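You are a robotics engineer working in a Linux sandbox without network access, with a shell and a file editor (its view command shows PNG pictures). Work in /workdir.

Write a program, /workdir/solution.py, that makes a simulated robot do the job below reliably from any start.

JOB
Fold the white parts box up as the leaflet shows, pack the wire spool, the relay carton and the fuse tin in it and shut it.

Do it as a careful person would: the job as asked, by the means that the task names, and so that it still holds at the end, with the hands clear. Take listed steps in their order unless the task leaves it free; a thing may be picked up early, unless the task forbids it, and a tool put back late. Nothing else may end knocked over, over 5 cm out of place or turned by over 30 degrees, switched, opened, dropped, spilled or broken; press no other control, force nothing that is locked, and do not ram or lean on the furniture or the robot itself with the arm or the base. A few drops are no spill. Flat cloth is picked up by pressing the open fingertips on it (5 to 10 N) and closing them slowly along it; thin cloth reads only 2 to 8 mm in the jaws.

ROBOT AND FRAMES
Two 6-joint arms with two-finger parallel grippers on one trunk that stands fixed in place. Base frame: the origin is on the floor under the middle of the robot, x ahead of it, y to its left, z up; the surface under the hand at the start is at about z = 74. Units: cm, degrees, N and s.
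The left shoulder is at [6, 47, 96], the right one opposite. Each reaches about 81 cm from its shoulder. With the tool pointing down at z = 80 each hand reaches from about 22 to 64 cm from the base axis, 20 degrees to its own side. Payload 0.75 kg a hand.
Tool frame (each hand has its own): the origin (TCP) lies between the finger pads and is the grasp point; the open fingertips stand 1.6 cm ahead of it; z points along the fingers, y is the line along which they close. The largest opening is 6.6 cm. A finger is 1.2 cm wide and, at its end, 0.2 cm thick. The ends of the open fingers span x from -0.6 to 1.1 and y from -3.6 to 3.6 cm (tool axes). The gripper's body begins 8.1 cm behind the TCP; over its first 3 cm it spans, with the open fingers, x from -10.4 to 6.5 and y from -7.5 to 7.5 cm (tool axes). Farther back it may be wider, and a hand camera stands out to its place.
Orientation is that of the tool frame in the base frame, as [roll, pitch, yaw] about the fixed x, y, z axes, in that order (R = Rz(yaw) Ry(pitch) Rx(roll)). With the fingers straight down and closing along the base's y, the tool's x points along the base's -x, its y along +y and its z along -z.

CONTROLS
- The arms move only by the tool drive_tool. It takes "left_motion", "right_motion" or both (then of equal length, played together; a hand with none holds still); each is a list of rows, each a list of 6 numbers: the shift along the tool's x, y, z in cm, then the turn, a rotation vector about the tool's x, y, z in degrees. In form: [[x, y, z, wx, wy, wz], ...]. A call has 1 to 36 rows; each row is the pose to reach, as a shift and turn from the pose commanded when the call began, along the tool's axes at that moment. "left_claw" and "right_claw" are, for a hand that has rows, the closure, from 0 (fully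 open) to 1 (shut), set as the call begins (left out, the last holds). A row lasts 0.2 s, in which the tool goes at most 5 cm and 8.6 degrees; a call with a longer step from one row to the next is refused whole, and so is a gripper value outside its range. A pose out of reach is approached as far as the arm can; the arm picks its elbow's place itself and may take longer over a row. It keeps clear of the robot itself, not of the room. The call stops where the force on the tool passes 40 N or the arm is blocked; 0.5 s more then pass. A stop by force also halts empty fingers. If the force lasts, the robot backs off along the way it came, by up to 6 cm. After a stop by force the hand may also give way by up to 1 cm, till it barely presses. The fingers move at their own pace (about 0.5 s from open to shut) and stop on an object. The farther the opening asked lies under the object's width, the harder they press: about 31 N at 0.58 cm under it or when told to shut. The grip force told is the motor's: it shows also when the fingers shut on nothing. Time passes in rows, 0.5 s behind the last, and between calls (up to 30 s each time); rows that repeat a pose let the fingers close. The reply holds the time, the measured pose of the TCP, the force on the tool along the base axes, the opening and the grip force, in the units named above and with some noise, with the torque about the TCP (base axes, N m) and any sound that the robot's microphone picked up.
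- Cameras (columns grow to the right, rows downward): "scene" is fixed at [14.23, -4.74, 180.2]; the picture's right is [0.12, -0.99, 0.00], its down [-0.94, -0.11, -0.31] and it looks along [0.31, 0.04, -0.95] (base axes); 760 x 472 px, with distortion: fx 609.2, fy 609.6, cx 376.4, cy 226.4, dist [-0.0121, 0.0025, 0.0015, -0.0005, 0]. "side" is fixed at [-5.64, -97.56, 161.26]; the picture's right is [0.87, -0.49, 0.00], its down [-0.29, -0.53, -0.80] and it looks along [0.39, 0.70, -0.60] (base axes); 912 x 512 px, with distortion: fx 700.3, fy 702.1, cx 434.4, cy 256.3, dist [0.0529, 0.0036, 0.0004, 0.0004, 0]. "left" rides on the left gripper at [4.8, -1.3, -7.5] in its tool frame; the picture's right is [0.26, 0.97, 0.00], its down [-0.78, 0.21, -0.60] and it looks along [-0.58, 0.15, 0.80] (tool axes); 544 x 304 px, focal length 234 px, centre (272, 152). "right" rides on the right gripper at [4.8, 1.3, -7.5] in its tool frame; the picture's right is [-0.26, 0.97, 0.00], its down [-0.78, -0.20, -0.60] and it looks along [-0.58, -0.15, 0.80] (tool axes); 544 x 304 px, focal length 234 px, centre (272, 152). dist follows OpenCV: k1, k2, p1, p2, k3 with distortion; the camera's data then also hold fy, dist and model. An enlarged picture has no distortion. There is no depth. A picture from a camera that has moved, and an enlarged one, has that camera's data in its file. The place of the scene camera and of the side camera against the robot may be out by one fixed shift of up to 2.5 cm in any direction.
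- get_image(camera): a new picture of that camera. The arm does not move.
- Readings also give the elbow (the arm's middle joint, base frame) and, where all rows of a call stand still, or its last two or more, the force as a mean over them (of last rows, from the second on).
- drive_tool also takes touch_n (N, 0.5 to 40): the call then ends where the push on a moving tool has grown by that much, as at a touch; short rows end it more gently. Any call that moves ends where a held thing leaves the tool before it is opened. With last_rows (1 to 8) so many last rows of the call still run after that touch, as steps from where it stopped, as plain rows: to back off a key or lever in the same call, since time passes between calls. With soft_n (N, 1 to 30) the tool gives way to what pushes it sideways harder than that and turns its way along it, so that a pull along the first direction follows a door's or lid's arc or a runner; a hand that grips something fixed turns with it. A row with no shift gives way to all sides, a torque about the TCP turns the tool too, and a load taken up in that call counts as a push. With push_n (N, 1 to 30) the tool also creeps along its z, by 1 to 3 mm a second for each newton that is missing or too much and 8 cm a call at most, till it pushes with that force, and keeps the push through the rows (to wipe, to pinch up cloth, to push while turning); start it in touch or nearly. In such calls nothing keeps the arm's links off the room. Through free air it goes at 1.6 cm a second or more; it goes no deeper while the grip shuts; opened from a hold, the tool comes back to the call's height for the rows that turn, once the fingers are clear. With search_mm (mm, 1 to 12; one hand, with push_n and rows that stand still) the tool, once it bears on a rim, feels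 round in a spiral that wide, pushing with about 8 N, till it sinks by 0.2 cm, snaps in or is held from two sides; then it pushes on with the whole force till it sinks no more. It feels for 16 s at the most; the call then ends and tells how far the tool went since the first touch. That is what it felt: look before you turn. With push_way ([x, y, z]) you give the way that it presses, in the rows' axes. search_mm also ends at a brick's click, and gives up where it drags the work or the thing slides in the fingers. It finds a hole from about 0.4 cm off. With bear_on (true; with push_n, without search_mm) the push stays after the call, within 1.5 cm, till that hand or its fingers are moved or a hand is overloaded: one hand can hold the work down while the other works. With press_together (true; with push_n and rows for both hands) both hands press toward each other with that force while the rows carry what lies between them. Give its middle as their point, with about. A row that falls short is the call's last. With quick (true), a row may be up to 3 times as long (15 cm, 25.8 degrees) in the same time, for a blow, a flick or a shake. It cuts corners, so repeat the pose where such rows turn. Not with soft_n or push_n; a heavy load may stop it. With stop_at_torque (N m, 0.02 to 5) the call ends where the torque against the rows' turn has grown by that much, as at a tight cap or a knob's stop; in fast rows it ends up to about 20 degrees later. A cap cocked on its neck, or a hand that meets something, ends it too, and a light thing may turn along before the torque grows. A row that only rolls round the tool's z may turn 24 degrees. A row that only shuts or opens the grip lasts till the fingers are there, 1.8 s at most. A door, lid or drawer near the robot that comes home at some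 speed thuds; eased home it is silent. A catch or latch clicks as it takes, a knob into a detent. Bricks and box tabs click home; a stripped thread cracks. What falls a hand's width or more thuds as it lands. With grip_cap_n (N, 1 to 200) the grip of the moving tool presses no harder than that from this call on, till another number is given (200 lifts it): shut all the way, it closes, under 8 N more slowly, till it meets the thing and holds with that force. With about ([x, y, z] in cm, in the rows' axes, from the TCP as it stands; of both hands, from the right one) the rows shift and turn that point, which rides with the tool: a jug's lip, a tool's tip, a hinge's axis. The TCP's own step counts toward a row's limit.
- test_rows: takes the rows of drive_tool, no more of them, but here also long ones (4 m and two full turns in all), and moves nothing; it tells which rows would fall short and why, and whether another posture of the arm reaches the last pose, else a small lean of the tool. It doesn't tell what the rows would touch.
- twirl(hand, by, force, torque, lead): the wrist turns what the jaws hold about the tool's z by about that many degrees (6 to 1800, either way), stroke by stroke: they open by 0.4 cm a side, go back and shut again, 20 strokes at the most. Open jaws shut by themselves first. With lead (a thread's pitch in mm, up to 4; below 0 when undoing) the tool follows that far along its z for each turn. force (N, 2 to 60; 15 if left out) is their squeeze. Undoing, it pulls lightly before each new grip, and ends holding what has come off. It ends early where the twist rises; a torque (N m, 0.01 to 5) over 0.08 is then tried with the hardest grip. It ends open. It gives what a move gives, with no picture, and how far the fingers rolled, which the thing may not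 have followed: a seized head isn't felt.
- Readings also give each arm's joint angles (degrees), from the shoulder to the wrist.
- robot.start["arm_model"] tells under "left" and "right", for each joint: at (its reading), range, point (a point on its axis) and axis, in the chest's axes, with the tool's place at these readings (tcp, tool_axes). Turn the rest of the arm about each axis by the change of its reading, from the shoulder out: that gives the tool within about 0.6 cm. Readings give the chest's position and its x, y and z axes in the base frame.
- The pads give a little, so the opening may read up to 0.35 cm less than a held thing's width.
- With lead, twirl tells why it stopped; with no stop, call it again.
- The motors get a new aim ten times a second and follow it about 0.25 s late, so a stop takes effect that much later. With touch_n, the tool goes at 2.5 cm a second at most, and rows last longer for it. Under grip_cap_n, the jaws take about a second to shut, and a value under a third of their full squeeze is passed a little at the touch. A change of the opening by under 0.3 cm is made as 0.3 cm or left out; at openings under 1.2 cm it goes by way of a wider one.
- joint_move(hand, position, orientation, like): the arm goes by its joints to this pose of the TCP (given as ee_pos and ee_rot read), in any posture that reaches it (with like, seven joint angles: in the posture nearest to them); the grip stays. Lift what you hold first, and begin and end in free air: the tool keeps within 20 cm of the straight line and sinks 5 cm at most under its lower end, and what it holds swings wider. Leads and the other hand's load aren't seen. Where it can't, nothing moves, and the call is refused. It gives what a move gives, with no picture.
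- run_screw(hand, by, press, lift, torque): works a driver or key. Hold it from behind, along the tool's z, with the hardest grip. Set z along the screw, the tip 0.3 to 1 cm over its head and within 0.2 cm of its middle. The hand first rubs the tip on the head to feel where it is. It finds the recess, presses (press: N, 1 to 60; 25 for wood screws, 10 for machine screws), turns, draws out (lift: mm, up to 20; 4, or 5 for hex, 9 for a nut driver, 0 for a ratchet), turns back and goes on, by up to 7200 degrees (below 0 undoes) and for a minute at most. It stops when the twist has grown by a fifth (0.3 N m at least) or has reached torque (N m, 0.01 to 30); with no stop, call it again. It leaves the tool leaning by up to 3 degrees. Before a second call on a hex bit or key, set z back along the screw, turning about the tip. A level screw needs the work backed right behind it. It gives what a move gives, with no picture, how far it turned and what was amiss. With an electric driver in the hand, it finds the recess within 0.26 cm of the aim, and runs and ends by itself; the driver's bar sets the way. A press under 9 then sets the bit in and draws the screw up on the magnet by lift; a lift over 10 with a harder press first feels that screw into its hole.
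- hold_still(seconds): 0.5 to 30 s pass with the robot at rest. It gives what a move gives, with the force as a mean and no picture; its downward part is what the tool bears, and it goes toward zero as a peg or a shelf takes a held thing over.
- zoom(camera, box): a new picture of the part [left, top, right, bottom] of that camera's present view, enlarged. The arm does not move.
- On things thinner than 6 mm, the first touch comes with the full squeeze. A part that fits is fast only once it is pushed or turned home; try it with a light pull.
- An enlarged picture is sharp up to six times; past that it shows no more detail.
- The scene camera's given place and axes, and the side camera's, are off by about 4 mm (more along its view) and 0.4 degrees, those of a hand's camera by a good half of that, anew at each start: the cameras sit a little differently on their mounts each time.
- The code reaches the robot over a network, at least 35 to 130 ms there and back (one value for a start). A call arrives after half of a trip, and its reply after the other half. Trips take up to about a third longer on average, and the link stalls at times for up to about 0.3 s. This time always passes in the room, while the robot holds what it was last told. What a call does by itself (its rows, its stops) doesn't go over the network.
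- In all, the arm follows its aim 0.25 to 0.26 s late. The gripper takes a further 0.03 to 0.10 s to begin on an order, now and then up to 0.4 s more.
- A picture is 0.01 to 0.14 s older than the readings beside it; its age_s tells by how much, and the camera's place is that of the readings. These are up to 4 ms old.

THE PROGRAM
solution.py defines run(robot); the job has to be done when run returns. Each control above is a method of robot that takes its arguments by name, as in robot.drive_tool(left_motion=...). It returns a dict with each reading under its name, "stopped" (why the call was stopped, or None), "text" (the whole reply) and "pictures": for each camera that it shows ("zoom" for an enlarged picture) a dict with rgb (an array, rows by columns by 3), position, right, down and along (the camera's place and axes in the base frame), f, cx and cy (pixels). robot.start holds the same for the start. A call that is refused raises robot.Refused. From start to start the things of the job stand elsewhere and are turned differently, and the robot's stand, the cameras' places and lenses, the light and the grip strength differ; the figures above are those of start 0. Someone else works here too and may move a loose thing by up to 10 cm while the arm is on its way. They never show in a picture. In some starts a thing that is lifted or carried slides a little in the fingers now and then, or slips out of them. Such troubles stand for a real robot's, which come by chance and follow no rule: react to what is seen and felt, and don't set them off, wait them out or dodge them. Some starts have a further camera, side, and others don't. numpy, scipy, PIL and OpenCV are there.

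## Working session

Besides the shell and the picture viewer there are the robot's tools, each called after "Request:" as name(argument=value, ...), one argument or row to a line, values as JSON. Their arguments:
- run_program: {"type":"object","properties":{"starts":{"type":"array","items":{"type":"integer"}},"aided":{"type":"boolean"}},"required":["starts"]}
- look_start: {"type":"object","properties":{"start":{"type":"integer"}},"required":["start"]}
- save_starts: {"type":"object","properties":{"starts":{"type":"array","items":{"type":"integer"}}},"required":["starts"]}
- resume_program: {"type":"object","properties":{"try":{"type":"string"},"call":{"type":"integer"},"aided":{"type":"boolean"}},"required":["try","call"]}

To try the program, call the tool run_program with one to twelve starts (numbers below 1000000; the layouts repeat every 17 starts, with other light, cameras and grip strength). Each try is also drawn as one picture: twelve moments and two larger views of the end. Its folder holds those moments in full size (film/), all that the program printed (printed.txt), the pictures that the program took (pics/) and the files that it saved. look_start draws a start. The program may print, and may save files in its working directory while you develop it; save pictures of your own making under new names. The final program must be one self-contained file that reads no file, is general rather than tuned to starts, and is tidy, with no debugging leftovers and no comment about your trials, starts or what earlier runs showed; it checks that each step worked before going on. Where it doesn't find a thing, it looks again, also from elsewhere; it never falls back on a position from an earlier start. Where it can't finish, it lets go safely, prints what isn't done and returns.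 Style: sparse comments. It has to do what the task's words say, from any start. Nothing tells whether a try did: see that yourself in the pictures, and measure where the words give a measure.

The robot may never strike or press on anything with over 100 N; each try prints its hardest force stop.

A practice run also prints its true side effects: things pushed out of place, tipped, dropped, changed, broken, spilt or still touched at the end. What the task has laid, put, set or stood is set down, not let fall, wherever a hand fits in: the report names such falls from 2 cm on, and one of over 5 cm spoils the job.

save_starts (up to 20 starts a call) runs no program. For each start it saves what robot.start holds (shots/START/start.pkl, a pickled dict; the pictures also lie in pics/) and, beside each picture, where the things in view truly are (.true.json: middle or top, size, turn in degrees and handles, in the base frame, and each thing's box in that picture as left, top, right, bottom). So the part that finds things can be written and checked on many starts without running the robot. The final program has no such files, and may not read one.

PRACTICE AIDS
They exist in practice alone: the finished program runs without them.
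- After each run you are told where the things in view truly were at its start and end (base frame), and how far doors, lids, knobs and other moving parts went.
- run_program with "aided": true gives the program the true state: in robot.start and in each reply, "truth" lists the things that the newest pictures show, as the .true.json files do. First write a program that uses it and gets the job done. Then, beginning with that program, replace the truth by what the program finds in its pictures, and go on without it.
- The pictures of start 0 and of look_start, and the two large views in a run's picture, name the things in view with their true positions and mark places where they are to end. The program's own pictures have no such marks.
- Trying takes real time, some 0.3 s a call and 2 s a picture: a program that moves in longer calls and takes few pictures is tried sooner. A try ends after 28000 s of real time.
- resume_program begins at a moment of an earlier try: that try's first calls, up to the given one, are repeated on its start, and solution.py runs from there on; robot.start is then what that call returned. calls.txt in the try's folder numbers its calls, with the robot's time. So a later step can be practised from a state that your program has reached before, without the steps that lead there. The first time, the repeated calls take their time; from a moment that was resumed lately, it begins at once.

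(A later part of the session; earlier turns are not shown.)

```bash
cd /workdir; cat src/b_see.py
```

```text
# ---------------------------------------------------------------- the box
# Box frame: origin on the table under the middle of the base, y towards the lid, x towards the robot.
# It is left-handed when the lid lies to the left, so that one choreography serves both cases.

CARD = 0.3
BLANK = {  # panel: parent, a point of its hinge, its outline for x > 0 (None: no cut between two corners)
    "base": (None, None, [(8.65, -7.65), None, (8.65, 7.66)]),
    "side": ("base", (8.65, 0), [(8.65, -7.4), None, (14, -7.4), (14, 7.4), None, (8.65, 7.4)]),
    "front ear": ("side", (0, -7.32), [(9, -7.4), (9, -13.35), (12.8, -13.35), (13.8, -11.3), (13.8, -7.4)]),
    "back ear": ("side", (0, 7.32), [(13.8, 7.4), (13.8, 11.3), (12.8, 13.35), (9, 13.35), (9, 7.4)]),
    "front wall": ("base", (0, -7.65), [(8.82, -12.96), (8.82, -7.65)]),
    "wall top": ("front wall", (0, -12.96), [(8.4, -13.64), None, (8.4, -12.96)]),
    "inner wall": ("wall top", (0, -13.64), [(0, -18.85), (2.9, -18.85), (3.05, -19.15), (6.25, -19.15), (6.4, -18.85),
                                             (8.1, -18.85), (8.4, -13.64)]),
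    "back wall": ("base", (0, 7.66), [(8.68, 7.66), (8.68, 12.96)]),
    "lid": ("back wall", (0, 12.96), [(8.3, 12.96), None, (8.3, 27.26)]),
    "wing": ("lid", (8.21, 0), [(8.3, 13.1), None, (8.9, 13.9), (10, 14.5), (11.6, 16.5), (12.7, 18.7), (12.7, 25),
                                (8.3, 26.7)]),
    "flap": ("lid", (0, 27.26), [(7.75, 27.26), (6.6, 31.85), (0, 31.85)]),
}
PAIRED = ("side", "front ear", "back ear", "wing")


def dotted(a, b):
    return a + np.outer(np.arange(0.35, norm(b - a) - 0.3, 0.5), unit(b - a))


class Panel:
    """One stiff piece of the blank; paired ones are named (kind, +1 or -1) for the near and the far one."""

    def __init__(self, kind, x):
        parent, hinge, outline = BLANK[kind]
        self.name = (kind, x) if x else kind
        self.parent = (parent, x) if parent in PAIRED else parent
        corners, points, normals = [], [np.empty((0, 3))], [np.empty((0, 3))]
        for s in [x] if x else (1, -1):
            line = [c and np.array([s * c[0], c[1], CARD / 2]) for c in outline]
            corners += [c for c in line if c is not None]
            for a, b in zip(line, line[1:]):
                if a is not None and b is not None:
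                    points.append(dotted(a, b))
                    normals.append(np.tile(s * np.cross(unit(b - a), Z), (len(points[-1]), 1)))
        self.points, self.normals = np.concatenate(points), np.concatenate(normals)
        self.bounds = ConvexHull(np.array(corners)[:, :2]).equations
        if hinge:
            self.hinge = np.array([hinge[0] * (x or 1), hinge[1], CARD / 2])
            self.out = unit(self.hinge * [1, 1, 0])
            self.axis = np.cross(self.out, Z)
            ends = [(c - self.hinge) @ self.axis for c in corners if (c - self.hinge) @ self.out < 0.2]
            self.crease = dotted(self.hinge + min(ends) * self.axis, self.hinge + max(ends) * self.axis)


PANELS = [Panel(kind, x) for kind in BLANK for x in ((1, -1) if kind in PAIRED else (0,))]


def placed(angles):
    """Where each panel is carried from its flat place."""
    moves = {"base": np.eye(4)}
    for panel in PANELS[1:]:
        moves[panel.name] = moves[panel.parent] @ about(panel.hinge, panel.axis, angles.get(panel.name, 0))
    return moves


def highest(angles):
    moves = placed(angles)
    return max(apply(moves[panel.name], panel.points)[:, 2].max(initial=0) for panel in PANELS)


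def borders(angles, eye):
    """Points on the cut edges and sharp folds seen from eye, each with a step along and a step to the darker side."""
    moves, parts = placed(angles), []
    eyes = {name: apply(inv(M), eye) - Z * CARD / 2 for name, M in moves.items()}
    faces = {name: Z * np.sign(e[2]) * CARD / 2 for name, e in eyes.items()}

    def add(name, points, out, darker):
        parts.append(apply(moves[name], np.stack([points, points + 0.1 * np.cross(Z, out), points + 0.1 * darker], 1)))

    for panel in PANELS:
        name, face = panel.name, faces[panel.name]
        add(name, panel.points + face, panel.normals, panel.normals)
        towards = eyes[name] - panel.points
        strip = ((towards * panel.normals).sum(1) > 0.5 * norm(towards, axis=1)) & (apply(moves[name], panel.points)[:, 2] > 1.2)
        add(name, panel.points[strip] - face, panel.normals[strip], face)
        if angles.get(name, 0) > 45:
            for owner, out in ((panel.parent, panel.out), (name, -panel.out)):
                if abs(moves[owner][2, 2]) > 0.72:
                    add(owner, panel.crease + faces[owner] - out * faces[owner][2], out, out)
    edges = np.concatenate(parts)
    seen = np.ones(len(edges), bool)
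    for panel in PANELS:
        p, e = apply(inv(moves[panel.name]), edges[:, 0]) - Z * CARD / 2, eyes[panel.name]
        crossing = p[:, :2] + (e[:2] - p[:, :2]) * (p[:, 2] / (p[:, 2] - e[2] + 1e-9))[:, None]
        inside = (crossing @ panel.bounds[:, :2].T + panel.bounds[:, 2] < 0.15).all(1)
        seen &= ~(inside & (p[:, 2] * np.sign(e[2]) < -0.2))
    return edges[seen]


def moved(box, x, y, turn):
    return pose(rot(Z, turn) @ box[:3, :3], box[:3, 3] + [x, y, 0])


# ---------------------------------------------------------------- pictures

SLACK = np.array([(x, y, 0) for x in ramp(-0.3, 0.3, 0.1) for y in ramp(-0.3, 0.3, 0.1)])


def camera_of(picture):
    return pose(np.column_stack([picture["right"], picture["down"], picture["along"]]), picture["position"])


def sample(image, at):
    return map_coordinates(image, [at[..., 1], at[..., 0]], order=1, mode="nearest")


class View:
    """A picture with its camera's pose. Card is told from wood and from its own cut edges by its blue."""

    def __init__(self, picture, camera, white=None):
        self.camera, self.white = camera, white
        self.f, self.centre = picture["f"], np.array([picture["cx"], picture["cy"]]) - 0.5
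        rgb = np.ascontiguousarray(picture["rgb"])
        if "dist" in picture:
            K = [np.array([[self.f, 0, self.centre[0]], [0, fy, self.centre[1]], [0, 0, 1]])
                 for fy in (picture.get("fy", self.f), self.f)]
            rgb = cv2.undistort(rgb, K[0], np.array(picture["dist"], float), None, K[1])
        self.rgb = rgb.astype(np.float32)
        smooth = cv2.GaussianBlur(self.rgb, (0, 0), 1)
        bright = smooth.max(2) / np.percentile(smooth.max(2), 95)
        tint = smooth[..., 2] / (smooth[..., 0] + 1)
        grey = tint > 0.95 * np.percentile(tint[bright > 0.9], 80)
        dark = ((bright < 0.27) | (grey & (bright < 0.5))).astype(np.uint8)
        dark = cv2.morphologyEx(dark, cv2.MORPH_OPEN, np.ones((6, 6), np.uint8))
        self.clear = cv2.distanceTransform(np.pad(1 - dark[1:-1, 1:-1], 1), cv2.DIST_L2, 3)
        blue = self.rgb[..., 2] / np.percentile(smooth[..., 2], 95)
        self.sharp = cv2.GaussianBlur(blue, (0, 0), 0.7)
        self.cues = np.sqrt(blue) / 0.15, np.log((self.rgb[..., 2] + 8) / (self.rgb[..., 0] + 8)) / 0.3
        self.slopes = {}

    def project(self, points, camera=None):
        camera = self.camera if camera is None else camera
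        d = (points - camera[:3, 3]) @ camera[:3, :3]
        return self.centre + self.f * d[..., :2] / np.maximum(d[..., 2:], 0.1)

    def card_colour(self, box):
        """The colour of the flat blank's base and lid."""
        at = self.project(apply(box, [(x, y, CARD) for x in range(-7, 8) for y in range(-7, 27)]))
        at = at[sample(self.clear, at) > 3]
        return np.median([sample(self.rgb[..., k], at) for k in range(3)], axis=1)

    def colours(self):
        """The logarithms of red, green and blue, zero on the card."""
        return np.log(np.moveaxis(cv2.GaussianBlur(self.rgb, (0, 0), 0.7) / self.white, -1, 0) + 0.04).astype(np.float32)

    def scale(self, point):
        """Pixels to the centimetre."""
        return self.f / norm(point - self.camera[:3, 3])

    def edges(self, box, angles):
        return borders(angles, apply(inv(box), self.camera[:3, 3]))

    def lines(self, box, edges):
        """Where the edge points fall in the picture, and their outward normals there."""
        at, along, out = self.project(apply(box, edges)).transpose(1, 0, 2)
        normals = (along - at)[:, ::-1] * [1, -1]
        normals *= np.sign(((out - at) * normals).sum(1))[:, None] / (norm(normals, axis=1)[:, None] + 1e-9)
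        return at, normals

    def contrast(self, at, normals, blur):
        """How sharply the picture darkens outwards at these places, from -1 to 1; 0 near the robot's dark parts."""
        if blur not in self.slopes:
            self.slopes[blur] = 0
            for cue, weight in zip(self.cues, (0.4, 0.6)):
                slope = np.stack(np.gradient(cv2.GaussianBlur(cue, (0, 0), blur))[::-1], -1) * -2.5 * np.hypot(blur, 0.8)
                self.slopes[blur] += slope * (weight * (self.clear > 1.5 * blur + 1) / np.sqrt(1 + (slope ** 2).sum(-1)))[..., None]
        slope = self.slopes[blur]
        u, v = (np.clip(at[..., k] + 0.5, 0, slope.shape[1 - k] - 1).astype(int) for k in (0, 1))
        s = slope[v, u]
        return s[..., 0] * normals[:, 0] + s[..., 1] * normals[:, 1] - 0.7 * np.abs(s[..., 0] * normals[:, 1] - s[..., 1] * normals[:, 0])

    def search(self, box, angles, reach, turn, step):
        """The best-fitting pose of the box within reach and turn of the given one."""
        edges = self.edges(box, angles)
        edges = edges[::max(int(step / 0.3), 1)]
        shifts = np.array([[x, y, 0] for x in ramp(-reach, reach, step) for y in ramp(-reach, reach, step)])
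        blur = max(round(0.7 * step * self.scale(box[:3, 3]), 1), 0.8)
        best = []
        for angle in ramp(-turn, turn, step * 3.5):
            turned = moved(box, 0, 0, angle)
            at = self.project(apply(turned, edges[:, 0]) + shifts[:, None])
            scores = self.contrast(at, self.lines(turned, edges)[1], blur).sum(1)
            best.append((scores.max(), *shifts[scores.argmax(), :2], angle))
        return moved(box, *max(best)[1:])

    def score(self, box, angles):
        """How well the box with these angles fits, with the camera allowed to be a little off."""
        edges = self.edges(box, angles)
        at = self.project(apply(box, edges[:, 0]) + SLACK[:, None])
        return (self.contrast(at, self.lines(box, edges)[1], 1.3).sum(1) - 40 * (SLACK ** 2).sum(1)).max()

    def steps(self, frame, edges, radius):
        """The edge points, the steepest step within radius pixels of each, and the normals there."""
        at, normals = self.lines(frame, edges)
        offsets = np.arange(-radius - 1, radius + 1.1, 0.5)
        profile = sample(self.sharp, at[:, None] + normals[:, None] * offsets[:, None])
        drop = profile[:, :-2] - profile[:, 2:]
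        k = drop[:, 1:-1].argmax(1) + 1
        a, b, c = (drop[np.arange(len(k)), k + i] for i in (-1, 0, 1))
        found = at + normals * (offsets[k + 1] + 0.25 * (a - c) / np.minimum(a - 2 * b + c, -1e-6))[:, None]
        good = b >= np.maximum(np.maximum(a, c), 0.01)
        return edges[good, 0], found[good], normals[good]

    def match(self, box, edges, radius):
        points, found, normals = self.steps(box, edges, radius)
        good = self.contrast(found, normals, 0.8) > 0.3
        return points[good], found[good], normals[good]

    def misses(self, matches, box, camera=None):
        points, found, normals = matches
        return ((self.project(apply(box, points), camera) - found) * normals).sum(1)

    def support(self, box, edges):
        """The share of the unhidden edge points that show, and their number."""
        count = (sample(self.clear, self.lines(box, edges)[0]) > 2.2).sum()
        return len(self.match(box, edges, 1.5)[0]) / max(count, 1), count

    def refine(self, box, angles, radii=(3, 2)):
        edges = self.edges(box, angles)
        for radius in radii:
            matches = self.match(box, edges, radius)
            box = moved(box, *fit(lambda v: self.misses(matches, moved(box, *v)), np.zeros(3), np.ones(3), 0.7))
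        return box

    def align(self, box, reach):
        """Moves the camera until the flat blank fits; returns the matches."""
        edges = self.edges(box, {})
        for radius in [r for r in (20, 14, 8, 5, 3, 2) if r <= reach]:
            matches = self.match(box, edges, radius)
            by = fit(lambda v: self.misses(matches, box, nudged(self.camera, v)), np.zeros(6), np.full(6, 2.0), radius / 6 + 0.3)
            self.camera = nudged(self.camera, by)
        return self.match(box, edges, 2)
```

```bash
cd /workdir; cat src/d_job.py
```

```text
# ---------------------------------------------------------------- the job

SPARE = [(48, 47), (58, 47), (59, 38)]  # places for things that lie in the way, on either side


class Job(Folding):
    def __init__(self, robot):
        super().__init__(robot)
        self.things = things()

    def calibrate(self):
        for arm in self.rig.arms:
            self.rig.place(arm, parked(arm))
        seen, views = self.eyes.find_blank(), []
        for arm in self.rig.arms:
            for joints in LOOKS:
                self.rig.travel(arm, arm.fk(joints + arm.offset), JAWS)
                views.append(self.eyes.hand(arm))
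            self.park(arm)
        again = self.eyes.find_blank()
        still = seen is not None and again is not None and norm(again - seen) < 0.3
        box = self.eyes.calibrate(seen, views) if still else None
        if box is None:
            raise Failed("the flat box was not found")
        self.eyes.settle_scene(box, again)
        self.set_box(box)

    def nearest(self, thing):
        return self.rig.arms[int(thing.pose[1, 3] < 0)]

    def others(self, thing):
        """Where the other things lie; those that are packed go with the box."""
        return [other.pose[:3, 3] if other.seat is None else apply(self.box, other.seat)
                for other in self.things if other is not thing and other.pose is not None]

    def sight(self, thing, views, step=0.1, avoid=()):
        """The thing's pose on the table or on the box, or None; each view comes with a middle and a reach."""
        avoid = self.others(thing) + list(avoid)
        finds = [(*thing.find(view, middle, reach, step, avoid), view) for view, middle, reach in views]
        if DEBUG: thing.score = max(find[0] for find in finds)
        for score, found, view in sorted(finds, key=lambda find: -find[0]):
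            found = found if score > 0.35 else thing.blot(view, self.box)
            if found is not None:
                return found if thing.round else thing.trim(view, found)
        return None

    def search(self, wanted, avoid=()):
        """Looks for the things with the scene camera, then with the hands' cameras."""
        def rounds():
            self.park()
            yield [(self.eyes.scene(middle, 60), middle, 34) for middle in np.array([(45, 30, TABLE), (45, -30, TABLE)])]
            for arm in self.rig.arms[::-1]:
                for x, y in ((32, 42), (46, 42), (46, 24), (32, 24), (38, 6)):
                    spot = np.array([x, y * arm.side, TABLE])
                    self.come(arm, upright(arm, [spot + 22 * Z], Y), 22, JAWS)
                    yield [(self.eyes.hand(arm), spot + 6 * X, 20)]
                self.park(arm)

        for thing in wanted:
            thing.pose = None
        for views in rounds():
            for thing in wanted[::-1]:
                if thing.pose is None:
                    thing.pose = self.sight(thing, views, 0.2, avoid)
            if all(thing.pose is not None for thing in wanted):
                return
        raise Failed("not found: " + ", ".join(thing.name for thing in wanted if thing.pose is None))

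    def over(self, M, top):
        """The pose M of a thing, lifted no higher than it needs to pass a box of that height."""
        x, y, _ = apply(inv(self.box), M[:3, 3])
        gap = np.hypot(max(abs(x) - 9, 0), max(abs(y - 10) - 18, 0))
        return pose(M[:3, :3], [*M[:2, 3], TABLE + max(np.interp(gap, (6, 10), (top + 1.5, 3)), 3)])

    def plan(self, arm, thing, targets, leans):
        """The best way of the hand from its grasp of the thing to one of the targets, or None."""
        best, top = (0, None), highest(self.angles)
        for lean in leans:
            grip = hand([0, 0, 0.45], [sin(lean), 0, -cos(lean)], -Y)
            for flip in range(0, 360, 30 if thing.round else 180):
                start = thing.pose @ about(np.zeros(3), Z, flip)
                for target in targets:
                    turn = rotvec(target[:3, :3] @ start[:3, :3].T)[2]
                    for turn in (turn, turn - 360 * np.sign(turn)):
                        over = [self.over(moved(start, *(target - start)[:2, 3] * t, turn * t), top) for t in ramp(0, 1, 0.07)]
                        way = [M @ grip for M in [shift(0, 0, 8) @ start, start] + over + [target]]
                        fixed, back = np.min([clearance(M) for M in way[1:]], axis=0)
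                        room = min(arm.room(way) - 3, 20)
                        score = 100 + room + 4 * min(back, 0) - 0.05 * abs(turn) - 0.2 * abs(lean - 20)
                        if room > 0 and fixed > 1 and score > best[0]:
                            best = score, way[1:]
        return best[1]

    def pull(self, arm, thing):
        """Slides a thing that no grasp suits towards the middle of the hand's reach."""
        start = apply(thing.pose, Z * thing.size[2])
        end = start + 8 * unit([42 - start[0], 38 * arm.side - start[1], 0])
        M = upright(arm, [start, end], np.cross(Z, start - arm.shoulder))
        self.come(arm, M, 8, 0)
        self.go(arm, [shift(0, 0, 1) @ M, M, pressing(M, 6), pressing(pose(M[:3, :3], end), 6)], step=1.0)
        self.let_go(arm, 8)
        self.search([thing])

    def approach(self, thing, targets, leans):
        """Brings a hand over the thing and sights it; returns the hand and its way, which is None if no grasp serves."""
        sighted, empty = False, []
        for _ in range(6):
            if thing.pose is None:
                self.search([thing], empty)
            arm, place = self.nearest(thing), thing.pose[:3, 3]
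            self.park(self.other(arm))
            way = self.plan(arm, thing, targets, leans)
            self.come(arm, way[0] if way else upright(arm, [place + 12 * Z], np.cross(Z, place - arm.shoulder)), 8.5, JAWS)
            if sighted:
                return arm, way
            if DEBUG: before = thing.pose
            thing.pose = self.sight(thing, [(self.eyes.hand(arm), place, 5)])
            if thing.pose is None:
                self.come(arm, upright(arm, [place + [-7, 0, 18]], Y), 18)
                thing.pose = self.sight(thing, [(self.eyes.hand(arm), place, 12)])
            if DEBUG: dev_thing(self, thing, before)
            if thing.pose is None:
                empty.append(place)
            sighted = thing.pose is not None and norm(thing.pose[:3, 3] - place) < 1.5
        raise Failed(f"the {thing.name} does not lie still")

    def carry(self, thing, targets, leans):
        """Takes the thing to one of the target poses; returns a view of it there, or None if no grasp serves."""
        arm, way = self.approach(thing, targets, leans)
        if way is None:
            return None

        def held():
            return abs(arm.opening + 0.15 - thing.size[1]) < 0.5

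        def release(M):
            self.rig.carrying = False
            self.go(arm, [M] * 3, opening=thing.size[1] + 0.9, cap=200)
            self.go(arm, [shift(0, 0, 8.5) @ M], step=2.0)
            self.go(arm, [arm.goal] * 3, opening=JAWS)

        thing.pose = None
        self.go(arm, [shift(0, 0, 2.8) @ way[0]], step=1.5)
        self.go(arm, [way[0]], step=0.5, touch_n=20)
        self.go(arm, [way[0]] * 7, opening=0, cap=20)
        if DEBUG: show(self, 'grasped', arm, [])
        if not held():
            raise Failed(f"the {thing.name} was not grasped well")
        self.rig.carrying = True
        try:
            self.go(arm, way[1:-1], step=3.5)
            self.go(arm, [way[-2], shift(0, 0, 1) @ way[-1], way[-1], way[-1]], step=1.5)
        except Failed:
            self.wait(1)
            if held():
                self.come(arm, way[0])
                self.go(arm, [way[0]], step=1.5)
                release(way[0])
            raise
        if DEBUG: show(self, 'set down', arm, [])
        if not held():
            raise Failed(f"the {thing.name} slipped")
        release(way[-1])
        return self.eyes.hand(arm)

    def set_aside(self, thing):
        arm = self.nearest(thing)
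        spots = [np.array([x, y * arm.side, TABLE]) for x, y in SPARE]
        spot = max(spots, key=lambda p: min([9] + [norm(other - p) for other in self.others(thing)]))
        view = self.carry(thing, [pose(rot(Z, turn), spot) for turn in (-30, 0, 30)], (0, 10, 20, 30, 40))
        if view:
            thing.pose = self.sight(thing, [(view, spot, 3)])
        else:
            self.pull(self.nearest(thing), thing)

    def in_the_way(self, thing):
        if thing.pose is None:
            self.search([thing])
        x, y = thing.pose[0, 3], thing.pose[1, 3] * self.rear.side
        return x < 57 and -33 < y < 42 or x < 45 and y > 0

    def clear(self):
        self.search(self.things)
        for thing in self.things:
            for _ in range(3):
                if self.in_the_way(thing):
                    self.set_aside(thing)

    def bring(self, x, y, tolerance, means):
        target = self.station(x, y)
        for _ in range(6):
            if self.off(target) < tolerance:
                return
            means(target)
        raise Failed("the box could not be slid into place")

    def steady(self, lean=30):
        """Holds the tray down at its place for the work on its back and lid."""
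        self.bring(37, -3, 2.5, self.slide)
        self.hold(self.front, 0, -6.95, lean, z=5.65, force=18, gap=3)

    def side_up(self, x):
        name = ("side", x)
        if self.angles[name] < 79:
            self.bring(*((34, 5) if x < 0 else (40.5, 4)), 1.2, self.drag)
            self.hold(self.rear, -1.5 * x, 6.5)
            self.raise_panel(self.front, name, (8.65 * x, -5), X * x, 5.35, -x, goal=154, least_lean=4)
            ears = [("front ear", x), ("back ear", x)]
            self.angles.update(dict.fromkeys(ears, -10))
            self.look(self.front, *ears, name)
            self.let_go(self.rear, 3)
            self.expect(name, 79)

    def front_ear_in(self, x):
        self.bring(40.5, 4, 3, self.drag)
        self.hold(self.rear, 0, 10)
        self.fold_ear(self.front, ("front ear", x), 148)
        self.expect(("front ear", x), 70)

    def front_wall_up(self):
        if self.rig.clicks:
            return self.angles.update(LOCKED)
        flat = self.angles["front wall"] < 25
        if flat:
            self.bring(40.5, 4, 3, self.drag)
        self.hold(self.rear, 0, 4, force=20)
        if flat:
            self.raise_panel(self.front, "inner wall", (0, -13.5), -Y, 5.35, 1)
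        self.roll_front()
        self.press_front()

    def back_ear_in(self, x):
        self.steady()
        self.fold_ear(self.rear, ("back ear", x), 155)
        self.expect(("back ear", x), 66)

    def back_wall_up(self):
        self.steady()
        if self.angles["back wall"] + self.angles["lid"] < 10:
            self.raise_panel(self.rear, "flap", (0, 27.26), Y, 4.6, -1, enough=24)
        self.raise_back()
        self.expect("back wall", 25)

    def wing_in(self, x):
        self.steady()
        self.fold_wing(x)
        self.expect(("wing", x), 70)

    def flap_in(self):
        self.steady()
        self.fold_flap()
        self.expect("flap", 52)

    def wing_past_upright(self, x):
        self.steady()
        self.crease_wing(x)
        self.expect(("wing", x), 88)

    def berth(self, thing, arm):
        """The thing's place in the box, unless another one has come to lie there."""
        along = self.way(Y) * self.rear.side
        across = np.cross(along, Z)
        places = [thing.berth] + [(x, y) for x in (-3.3, 3.3) for y in (-3, 3)]
        spots = [apply(self.box, [0, 0.3, CARD]) + x * across + y * along for x, y in places]
        room = [min([6] + [norm(other - spot) for other in self.others(thing)]) for spot in spots]
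        return pose(np.column_stack([-arm.side * along, arm.side * across, Z]), spots[np.argmax(room)] + 2 * Z * (max(room) < 5))

    def pack(self, thing):
        for _ in range(6):
            self.park()
            self.look()
            if thing.pose is None:
                self.search([thing])
            seat = apply(inv(self.box), thing.pose[:3, 3])
            if (np.abs(seat[:2]) < [8, 7]).all():
                thing.seat = seat
                return
            self.bring(37, -3, 6, self.slide)
            target = self.berth(thing, self.nearest(thing))
            view = self.carry(thing, [target], (20,))
            if not view:
                self.set_aside(thing)
            elif thing.shows(view, target):
                thing.pose = target
        raise Failed(f"the {thing.name} is not in the box")

    def shut(self):
        if self.angles["flap"] < 35:
            self.flap_in()
        self.park()
        self.look()
        self.steady(44)  # leaning back, out of the flap's way
        if self.angles["back wall"] < 12:
            self.lift_lid()
        self.close_lid()
        self.park()
        self.survey()
        self.expect("back wall", 78)
        self.expect("lid", 82)

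    def steps(self):
        return ([("finding the box", self.calibrate), ("making room", self.clear)] +
                [("sides up", partial(self.side_up, x)) for x in (-1, 1)] +
                [("front ears in", partial(self.front_ear_in, x)) for x in (1, -1)] +
                [("front wall up and locked", self.front_wall_up)] +
                [("back ears in", partial(self.back_ear_in, x)) for x in (-1, 1)] +
                [("back wall up", self.back_wall_up)] +
                [("wings in", partial(self.wing_in, x)) for x in (-1, 1)] + [("flap in", self.flap_in)] +
                [("wings creased", partial(self.wing_past_upright, x)) for x in (-1, 1)] +
                [(f"{thing.name} packed", partial(self.pack, thing)) for thing in self.things] +
                [("lid shut", self.shut)])

    def withdraw(self):
        """Lets go and takes both hands away, the one that holds the box last."""
        self.rig.carrying = False
        for arm in sorted(self.rig.arms, key=lambda arm: arm.load.any()):
            for back in (5, 0, 0):
                arm.resume()
                try:
                    self.go(arm, [arm.goal] * 2, opening=min(arm.opening + 1.2, JAWS), cap=200)
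                    if back and arm.goal[2, 3] < TABLE + 22:
                        self.go(arm, [arm.goal @ shift(0, 0, -back)])
                    self.park(arm)
                    self.rig.place(arm, parked(arm))
                    break
                except Failed as trouble:
                    print(f"While withdrawing, {trouble}.")

    def survey(self):
        """Finds the box and its loose hinges anew: where it was, else anywhere, else from above with either hand's camera."""
        def views():
            yield self.eyes.scene(apply(self.box, [0, 6, 0]), 60), self.box
            middle = pose(self.box[:3, :3], [40, 0, TABLE])
            rough = self.eyes.scene().search(middle, self.angles, 36, 90, 1.2)
            yield self.eyes.scene(apply(rough, [0, 6, 0]), 60), rough
            for arm in self.rig.arms:
                self.come(arm, upright(arm, [np.array([40, 8 * arm.side, TABLE + 26])], Y), 26, JAWS)
                view = self.eyes.hand(arm)
                self.park(arm)
                yield view, self.box

        loose = [name for name, angle in self.angles.items()
                 if name in ("back wall", "lid") or angle < 75 and name not in ("base", "wall top")]
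        guesses = [self.angles] + [{**self.angles, **lid} for lid in AJAR + [SHUT] if self.angles["lid"] > 20]
        for view, start in views():
            _, box, angles = max((locate([view], start, guess, loose) for guess in guesses), key=lambda find: find[0])
            if DEBUG: box, angles = dev_look(self, [view], loose, box, angles)
            if box is not None:
                self.box, self.angles = box, angles
                return
        raise Failed("the box was not found again")

    def attempt(self, step):
        for left in range(5, -1, -1):
            try:
                return step()
            except Failed as trouble:
                if DEBUG: log('RETRY', self.rig.n, trouble)
                self.withdraw()
                if not left:
                    raise
                print(f"Trying again: {trouble}.")
                if step != self.calibrate:
                    self.survey()


def run(robot):
    job = Job(robot)
    steps = job.steps()
    for k, (_, step) in enumerate(steps):
        try:
            job.attempt(step)
        except Failed as trouble:
            print(f"Stopped: {trouble}. Not done:", ", ".join(dict.fromkeys(what for what, _ in steps[k:])))
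            return
    print("The box is folded, packed and shut.")
```

```bash
cd /workdir; cat src/b_things.py src/b_tune.py
```

```text
# ---------------------------------------------------------------- the things to pack

def lattice(xs, ys, z):
    return np.stack(np.meshgrid(xs, ys, [z], indexing="ij"), -1)[:, :, 0]


class Thing:
    """size is length, width and height; berth is its place from the box's middle, along the base axes.

    On wood the thing is known by a patch (length, width, height) of a certain tint, on card by its hue,
    given as the least excess of red over green and of green over blue."""

    def __init__(self, name, size, patches, tints, hue, berth):
        self.name, self.size, self.patches, self.tints, self.hue, self.berth = name, size, patches, tints, hue, berth
        self.round = size[0] == size[1]
        self.pose = self.seat = None

    def tint(self, view, middle):
        """Redness for the spool, else blueness, which also tells the carton's label from wood; and its brightness."""
        r, g, b = view.colours()
        if self.name == "relay carton":
            return np.dstack([np.minimum(b - r, 0.6), g])
        if self.round:
            label = np.ones((int(2.6 * view.scale(middle)) | 1,) * 2, np.uint8)
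            return np.dstack([1.7 * cv2.morphologyEx(np.clip(r + b - 2 * g, -0.1, 0.6), cv2.MORPH_CLOSE, label), 0 * g])
        return np.dstack([np.minimum(b - r - np.float32(0.2) * (view.clear < 1), 0.6), 0 * g])

    def find(self, view, middle, reach, step, avoid):
        """The pose within reach of middle where the patch stands out best from all four sides, with its score."""
        tint = self.tint(view, middle)
        offsets = np.arange(-reach - 4, reach + 4, step)
        grid = lattice(offsets, offsets, 0)

        def mean(image, long, wide):
            return cv2.blur(image, (int(wide / step) | 1, int(long / step) | 1))

        best = (0, None)
        for angle in range(0, 90 if self.round else 180, 5):
            frame = pose(rot(Z, angle), [*middle[:2], TABLE])
            points = apply(frame, grid)
            allowed = (norm(grid, axis=-1) < reach) & (np.abs(points[..., :2] - [46, 0]) < [27, 57]).all(-1)
            for place in avoid:
                allowed &= norm(points[..., :2] - place[:2], axis=-1) > 3.2
            for length, width, height in self.patches:
                at = view.project(points + height * Z).astype(np.float32)
                image = cv2.remap(tint, at, None, cv2.INTER_LINEAR, borderValue=(9, 0))
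                inner, bright = cv2.split(mean(image, length - 0.3, width - 0.3))
                rims = mean(image[..., 0], 0.4, width * 0.7), mean(image[..., 0], length * 0.7, 0.4)
                steps = inner - [np.roll(rims[axis], side * round((half + 0.2) / step), axis)
                                 for axis, half in enumerate((length / 2, width / 2)) for side in (1, -1)]
                score = np.minimum(steps.min(0) + 0.5 * steps.mean(0), 3 * steps.min(0))
                score *= allowed & (bright > mean(image[..., 1], 8, 7) - 0.05) & (inner > self.tints[0]) & (inner < self.tints[1])
                if score.max() > best[0]:
                    best = score.max(), frame @ shift(*grid.reshape(-1, 3)[score.argmax()])
        return best

    def trim(self, view, rough):
        """The pose near a rough one at which the patches' outlines lie on sharp edges."""
        grid = lattice(ramp(-6, 6, 0.1), ramp(-6, 6, 0.1), 0)
        colours, fits = np.dstack(view.colours()), []
        for angle in range(0, 180, 2):
            frame = moved(rough, 0, 0, angle)
            at = view.project(apply(frame, grid + [0, 0, self.size[2]])).astype(np.float32)
            slopes = norm(np.gradient(cv2.remap(colours, at, None, cv2.INTER_LINEAR), axis=(0, 1)), axis=-1)
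            facing = (slopes - slopes[::-1]) / (slopes.sum(0) + 0.06)
            score = sum(np.roll(cv2.blur(facing[axis], window), side * round(5 * half), axis)
                        for length, width, _ in self.patches for side in (1, -1)
                        for axis, half, window in ((0, length, (int(8 * width) | 1, 1)), (1, width, (1, int(8 * length) | 1))))
            score *= norm(grid, axis=-1) < 2.6
            fits.append((score.max(), frame @ shift(*grid.reshape(-1, 3)[score.argmax()])))
        return max(fits, key=lambda fit: fit[0])[1]

    def blot(self, view, box):
        """The pose of a blot of the thing's hue and size on the box's floor or open lid, or None."""
        points = apply(box, lattice(ramp(-8, 8, 0.1), ramp(-6.6, 27, 0.1), CARD + self.size[2]))
        r, g, b = (sample(plane, view.project(points)) for plane in view.colours())
        colour = (r - g + 1j * (g - b)) / complex(*self.hue)
        own = (colour.real > 1) & (np.abs(np.angle(colour, deg=True)) < 28) & (np.maximum(r, b) > -1.5)
        own = cv2.morphologyEx(own.astype(np.uint8), cv2.MORPH_OPEN, np.ones((3, 3), np.uint8))
        count, labels = cv2.connectedComponents(cv2.morphologyEx(own, cv2.MORPH_CLOSE, np.ones((7, 7), np.uint8)))
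        for k in range(1, count):
            middle, sides, angle = cv2.minAreaRect(points[labels == k][:, :2].astype(np.float32))
            if np.abs(np.sort(sides)[::-1] - self.size[:2]).max() < 1.3:
                return pose(rot(Z, angle + 90 * (sides[1] > sides[0])), [*middle, TABLE + CARD])
        return None

    def shows(self, view, place):
        """Whether colour shows where the thing would lie at that place on the white card."""
        points = lattice(ramp(-0.5, 0.5, 0.05), ramp(-0.5, 0.5, 0.05), 1) * self.size
        colours = np.array([sample(plane, view.project(apply(place, points))) for plane in view.colours()])
        return (np.ptp(colours, axis=0) > 0.45).mean() > 0.05


def things():
    return [Thing("wire spool", (4.8, 4.8, 1.8), [(4.8, 4.8, 1.2)], (0.3, 2), (0.45, 0), (0, -3.1)),
            Thing("relay carton", (5.6, 4.0, 1.9), [(4.6, 3.1, 1.9), (5.6, 4.0, 1.9)], (-0.5, 0.15), (0.3, 0.55), (3.2, 2.6)),
            Thing("fuse tin", (6.1, 3.7, 1.7), [(6.1, 3.7, 1.3)], (0.05, 2), (-0.3, -0.25), (-3.3, 2.5))]


# ---------------------------------------------------------------- calibration

LOOKS = np.array([(1, 0, 133, 75, 44, 111), (46, -11, 131, 64, 36, 78), (51, 48, 44, 21, 95, 46), (72, 52, 48, -19, 103, 60),
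                  (62, 5, 127, -44, 48, -42), (73, 26, 88, -57, 57, -110), (4, 20, 116, 54, 75, -95)], float)
FINGER = np.array([(1.4, 4.41, -2.5), (0.92, 3.31, -0.08), (-0.07, 3.28, -0.14), (-1.08, 3.56, -3.0)])
# How far off each arm may be: its six joints, then the seats of its base and of its camera (three shifts, three turns).
DOUBT = np.array([1, 1, 1, 3, 3, 3, 0.5, 0.5, 0.1, 0.15, 0.4, 0.01, 0.25, 0.25, 0.45, 0.22, 0.22, 0.22])


def finger_edges():
    """The outlines of the open fingertips, as seen by the hand's camera."""
    edges = []
    for side in (1, -1):
        corners = FINGER * [1, side, 1]
        inside = corners.mean(0) + [0, 0.3 * side, -1]
        for a, b in zip(corners, corners[1:]):
            for point in a + np.outer(np.linspace(0.15, 0.85, 6), b - a):
                edges.append([point, point + 0.1 * unit(b - a), point + 0.05 * (inside - point)])
    return np.array(edges)


def locate(views, box, angles, names):
    """The box's pose in the first view and the named hinges' angles in all of them, starting from what is expected.

    Returns the share of the edges that show, the pose and the angles."""
    scene, best = views[0], (0, None, None)
    for reach, turn, step, enough in ((0.8, 3, 0.2, 0.6), (4, 20, 0.4, 0.48), (12, 45, 0.8, 0)):
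        found, bent = scene.search(box, angles, reach, turn, step), dict(angles)
        found = scene.refine(scene.search(found, angles, step, 4 * step, 0.2), angles)
        for name in names:
            values = ramp(-15, 97, 1) if name in ("back wall", "lid") else ramp(-35 if name[0].endswith("ear") else -15, 115, 2.5)
            trials = [{**bent, name: a} for a in values]
            if name == "lid" and "back wall" in names:  # the lid's end may also stay where it is
                trials += [{**bent, "lid": a, "back wall": bent["back wall"] - 0.73 * (a - bent["lid"])} for a in values if a > 6]
            bent = max(trials, key=lambda t: sum(view.score(found, t) for view in views) - min(0.2 * abs(t[name] - angles[name]), 6))
        found = scene.refine(found, bent)
        support = scene.support(found, scene.edges(found, bent))[0]
        if support > max(best[0], 0.3 if norm(found - box) < 0.8 else 0.4):
            best = support, found, bent
        if best[0] > enough:
            break
    if DEBUG: locate.support = best[0], reach
    return best


class Eyes:
    def __init__(self, rig):
        self.rig = rig
        pictures = rig.robot.start["pictures"]
        self.mounts = {arm: inv(arm.read @ TIP) @ camera_of(pictures[arm.name]) for arm in rig.arms}
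        self.errors = {arm: np.zeros(6) for arm in rig.arms}
        self.whole = View(pictures["scene"], camera_of(pictures["scene"]))
        self.correction = np.eye(4)
        self.whites = {}

    def camera(self, arm, joints):
        return arm.fk(joints + arm.offset) @ nudged(self.mounts[arm], self.errors[arm])

    def hand(self, arm):
        self.rig.call("hold_still", seconds=0.5)
        picture = self.rig.call("get_image", camera=arm.name)["pictures"][arm.name]
        joints = arm.ik(arm.base @ camera_of(picture) @ inv(self.mounts[arm]), arm.joints)
        joints = arm.joints if joints is None else joints
        view = View(picture, self.camera(arm, joints), self.whites.get(arm.name))
        view.arm, view.joints = arm, joints
        return view

    def scene(self, middle=None, size=None):
        """The scene camera's picture, or its enlarged part round a point."""
        if middle is None:
            picture = self.rig.call("get_image", camera="scene")["pictures"]["scene"]
        else:
            at = self.whole.project(middle, self.correction @ self.whole.camera)
            frame = np.array(self.whole.rgb.shape[1::-1])
            half = np.minimum(self.whole.scale(middle) * size / 2, frame / 2)
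            at = np.clip(at, half, frame - half)
            picture = self.rig.call("zoom", camera="scene", box=np.r_[at - half, at + half].astype(int).tolist())["pictures"]["zoom"]
        return View(picture, self.correction @ camera_of(picture), self.whites.get("scene"))

    def find_blank(self):
        view = self.scene()
        box = view.search(shift(42, 0, TABLE), {}, 24, 180, 1.2)
        box = view.refine(view.search(box, {}, 1.5, 5, 0.3), {})
        return box if view.support(box, view.edges(box, {}))[0] > 0.5 else None

    def adjust(self, values):
        for arm, own in zip(self.rig.arms, values.reshape(2, -1)):
            seat = shift(*arm.shoulder)
            arm.offset, arm.base, self.errors[arm] = own[:6], nudged(seat, own[6:12]) @ inv(seat), own[12:]

    def calibrate(self, seen, views):
        """Fits the arms' errors to hand views of the flat blank and of the fingertips; returns the blank's pose."""
        fingers, values = finger_edges(), np.zeros(3 + 2 * len(DOUBT))

        def misses(values):
            self.adjust(values[3:])
            box = moved(seen, *values[:3])
            return np.concatenate([view.misses(matches, box, self.camera(view.arm, view.joints)) for view, matches in blanks] +
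                                  [view.misses(matches, np.eye(4), nudged(self.mounts[view.arm], self.errors[view.arm]))
                                   for view, matches in tips])

        for radius in (20, 10, 5, 2):
            box, blanks, tips = moved(seen, *values[:3]), [], []
            for view in views:
                view.camera = nudged(self.mounts[view.arm], self.errors[view.arm])
                tips.append((view, view.steps(np.eye(4), fingers, radius)))
                view.camera = self.camera(view.arm, view.joints)
                if radius == 20:
                    view.camera = box @ inv(view.search(box, {}, 7, 8, 0.8)) @ view.camera
                matches = view.align(box, radius)
                if len(matches[0]) > 50 and view.support(box, view.edges(box, {}))[0] > 0.6:
                    blanks.append((view, matches))
            if min(sum(view.arm is arm for view, _ in blanks) for arm in self.rig.arms) < (2 if radius > 2 else 5):
                return None
            values = fit(misses, values, np.r_[5, 5, 5, DOUBT, DOUBT] / 3, radius / 6 + 0.6)
        miss = np.abs(misses(values)).mean()
        if DEBUG: print(len(blanks), round(miss, 2), end=' ', file=LOG)
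        for arm in self.rig.arms:
            arm.recalibrated()
            self.whites[arm.name] = np.median([view.card_colour(box) for view, _ in blanks if view.arm is arm], axis=0)
        return moved(seen, *values[:3]) if miss < 0.6 else None

    def settle_scene(self, box, seen):
        """Corrects the scene camera, which showed the blank at seen, by the blank's true pose."""
        self.correction = box @ inv(seen) @ self.correction
        view = self.scene(apply(box, [0, 6, 0]), 60)
        before = view.camera
        view.align(box, 8)
        self.correction = view.camera @ inv(before) @ self.correction
        self.whites["scene"] = view.card_colour(box)
```

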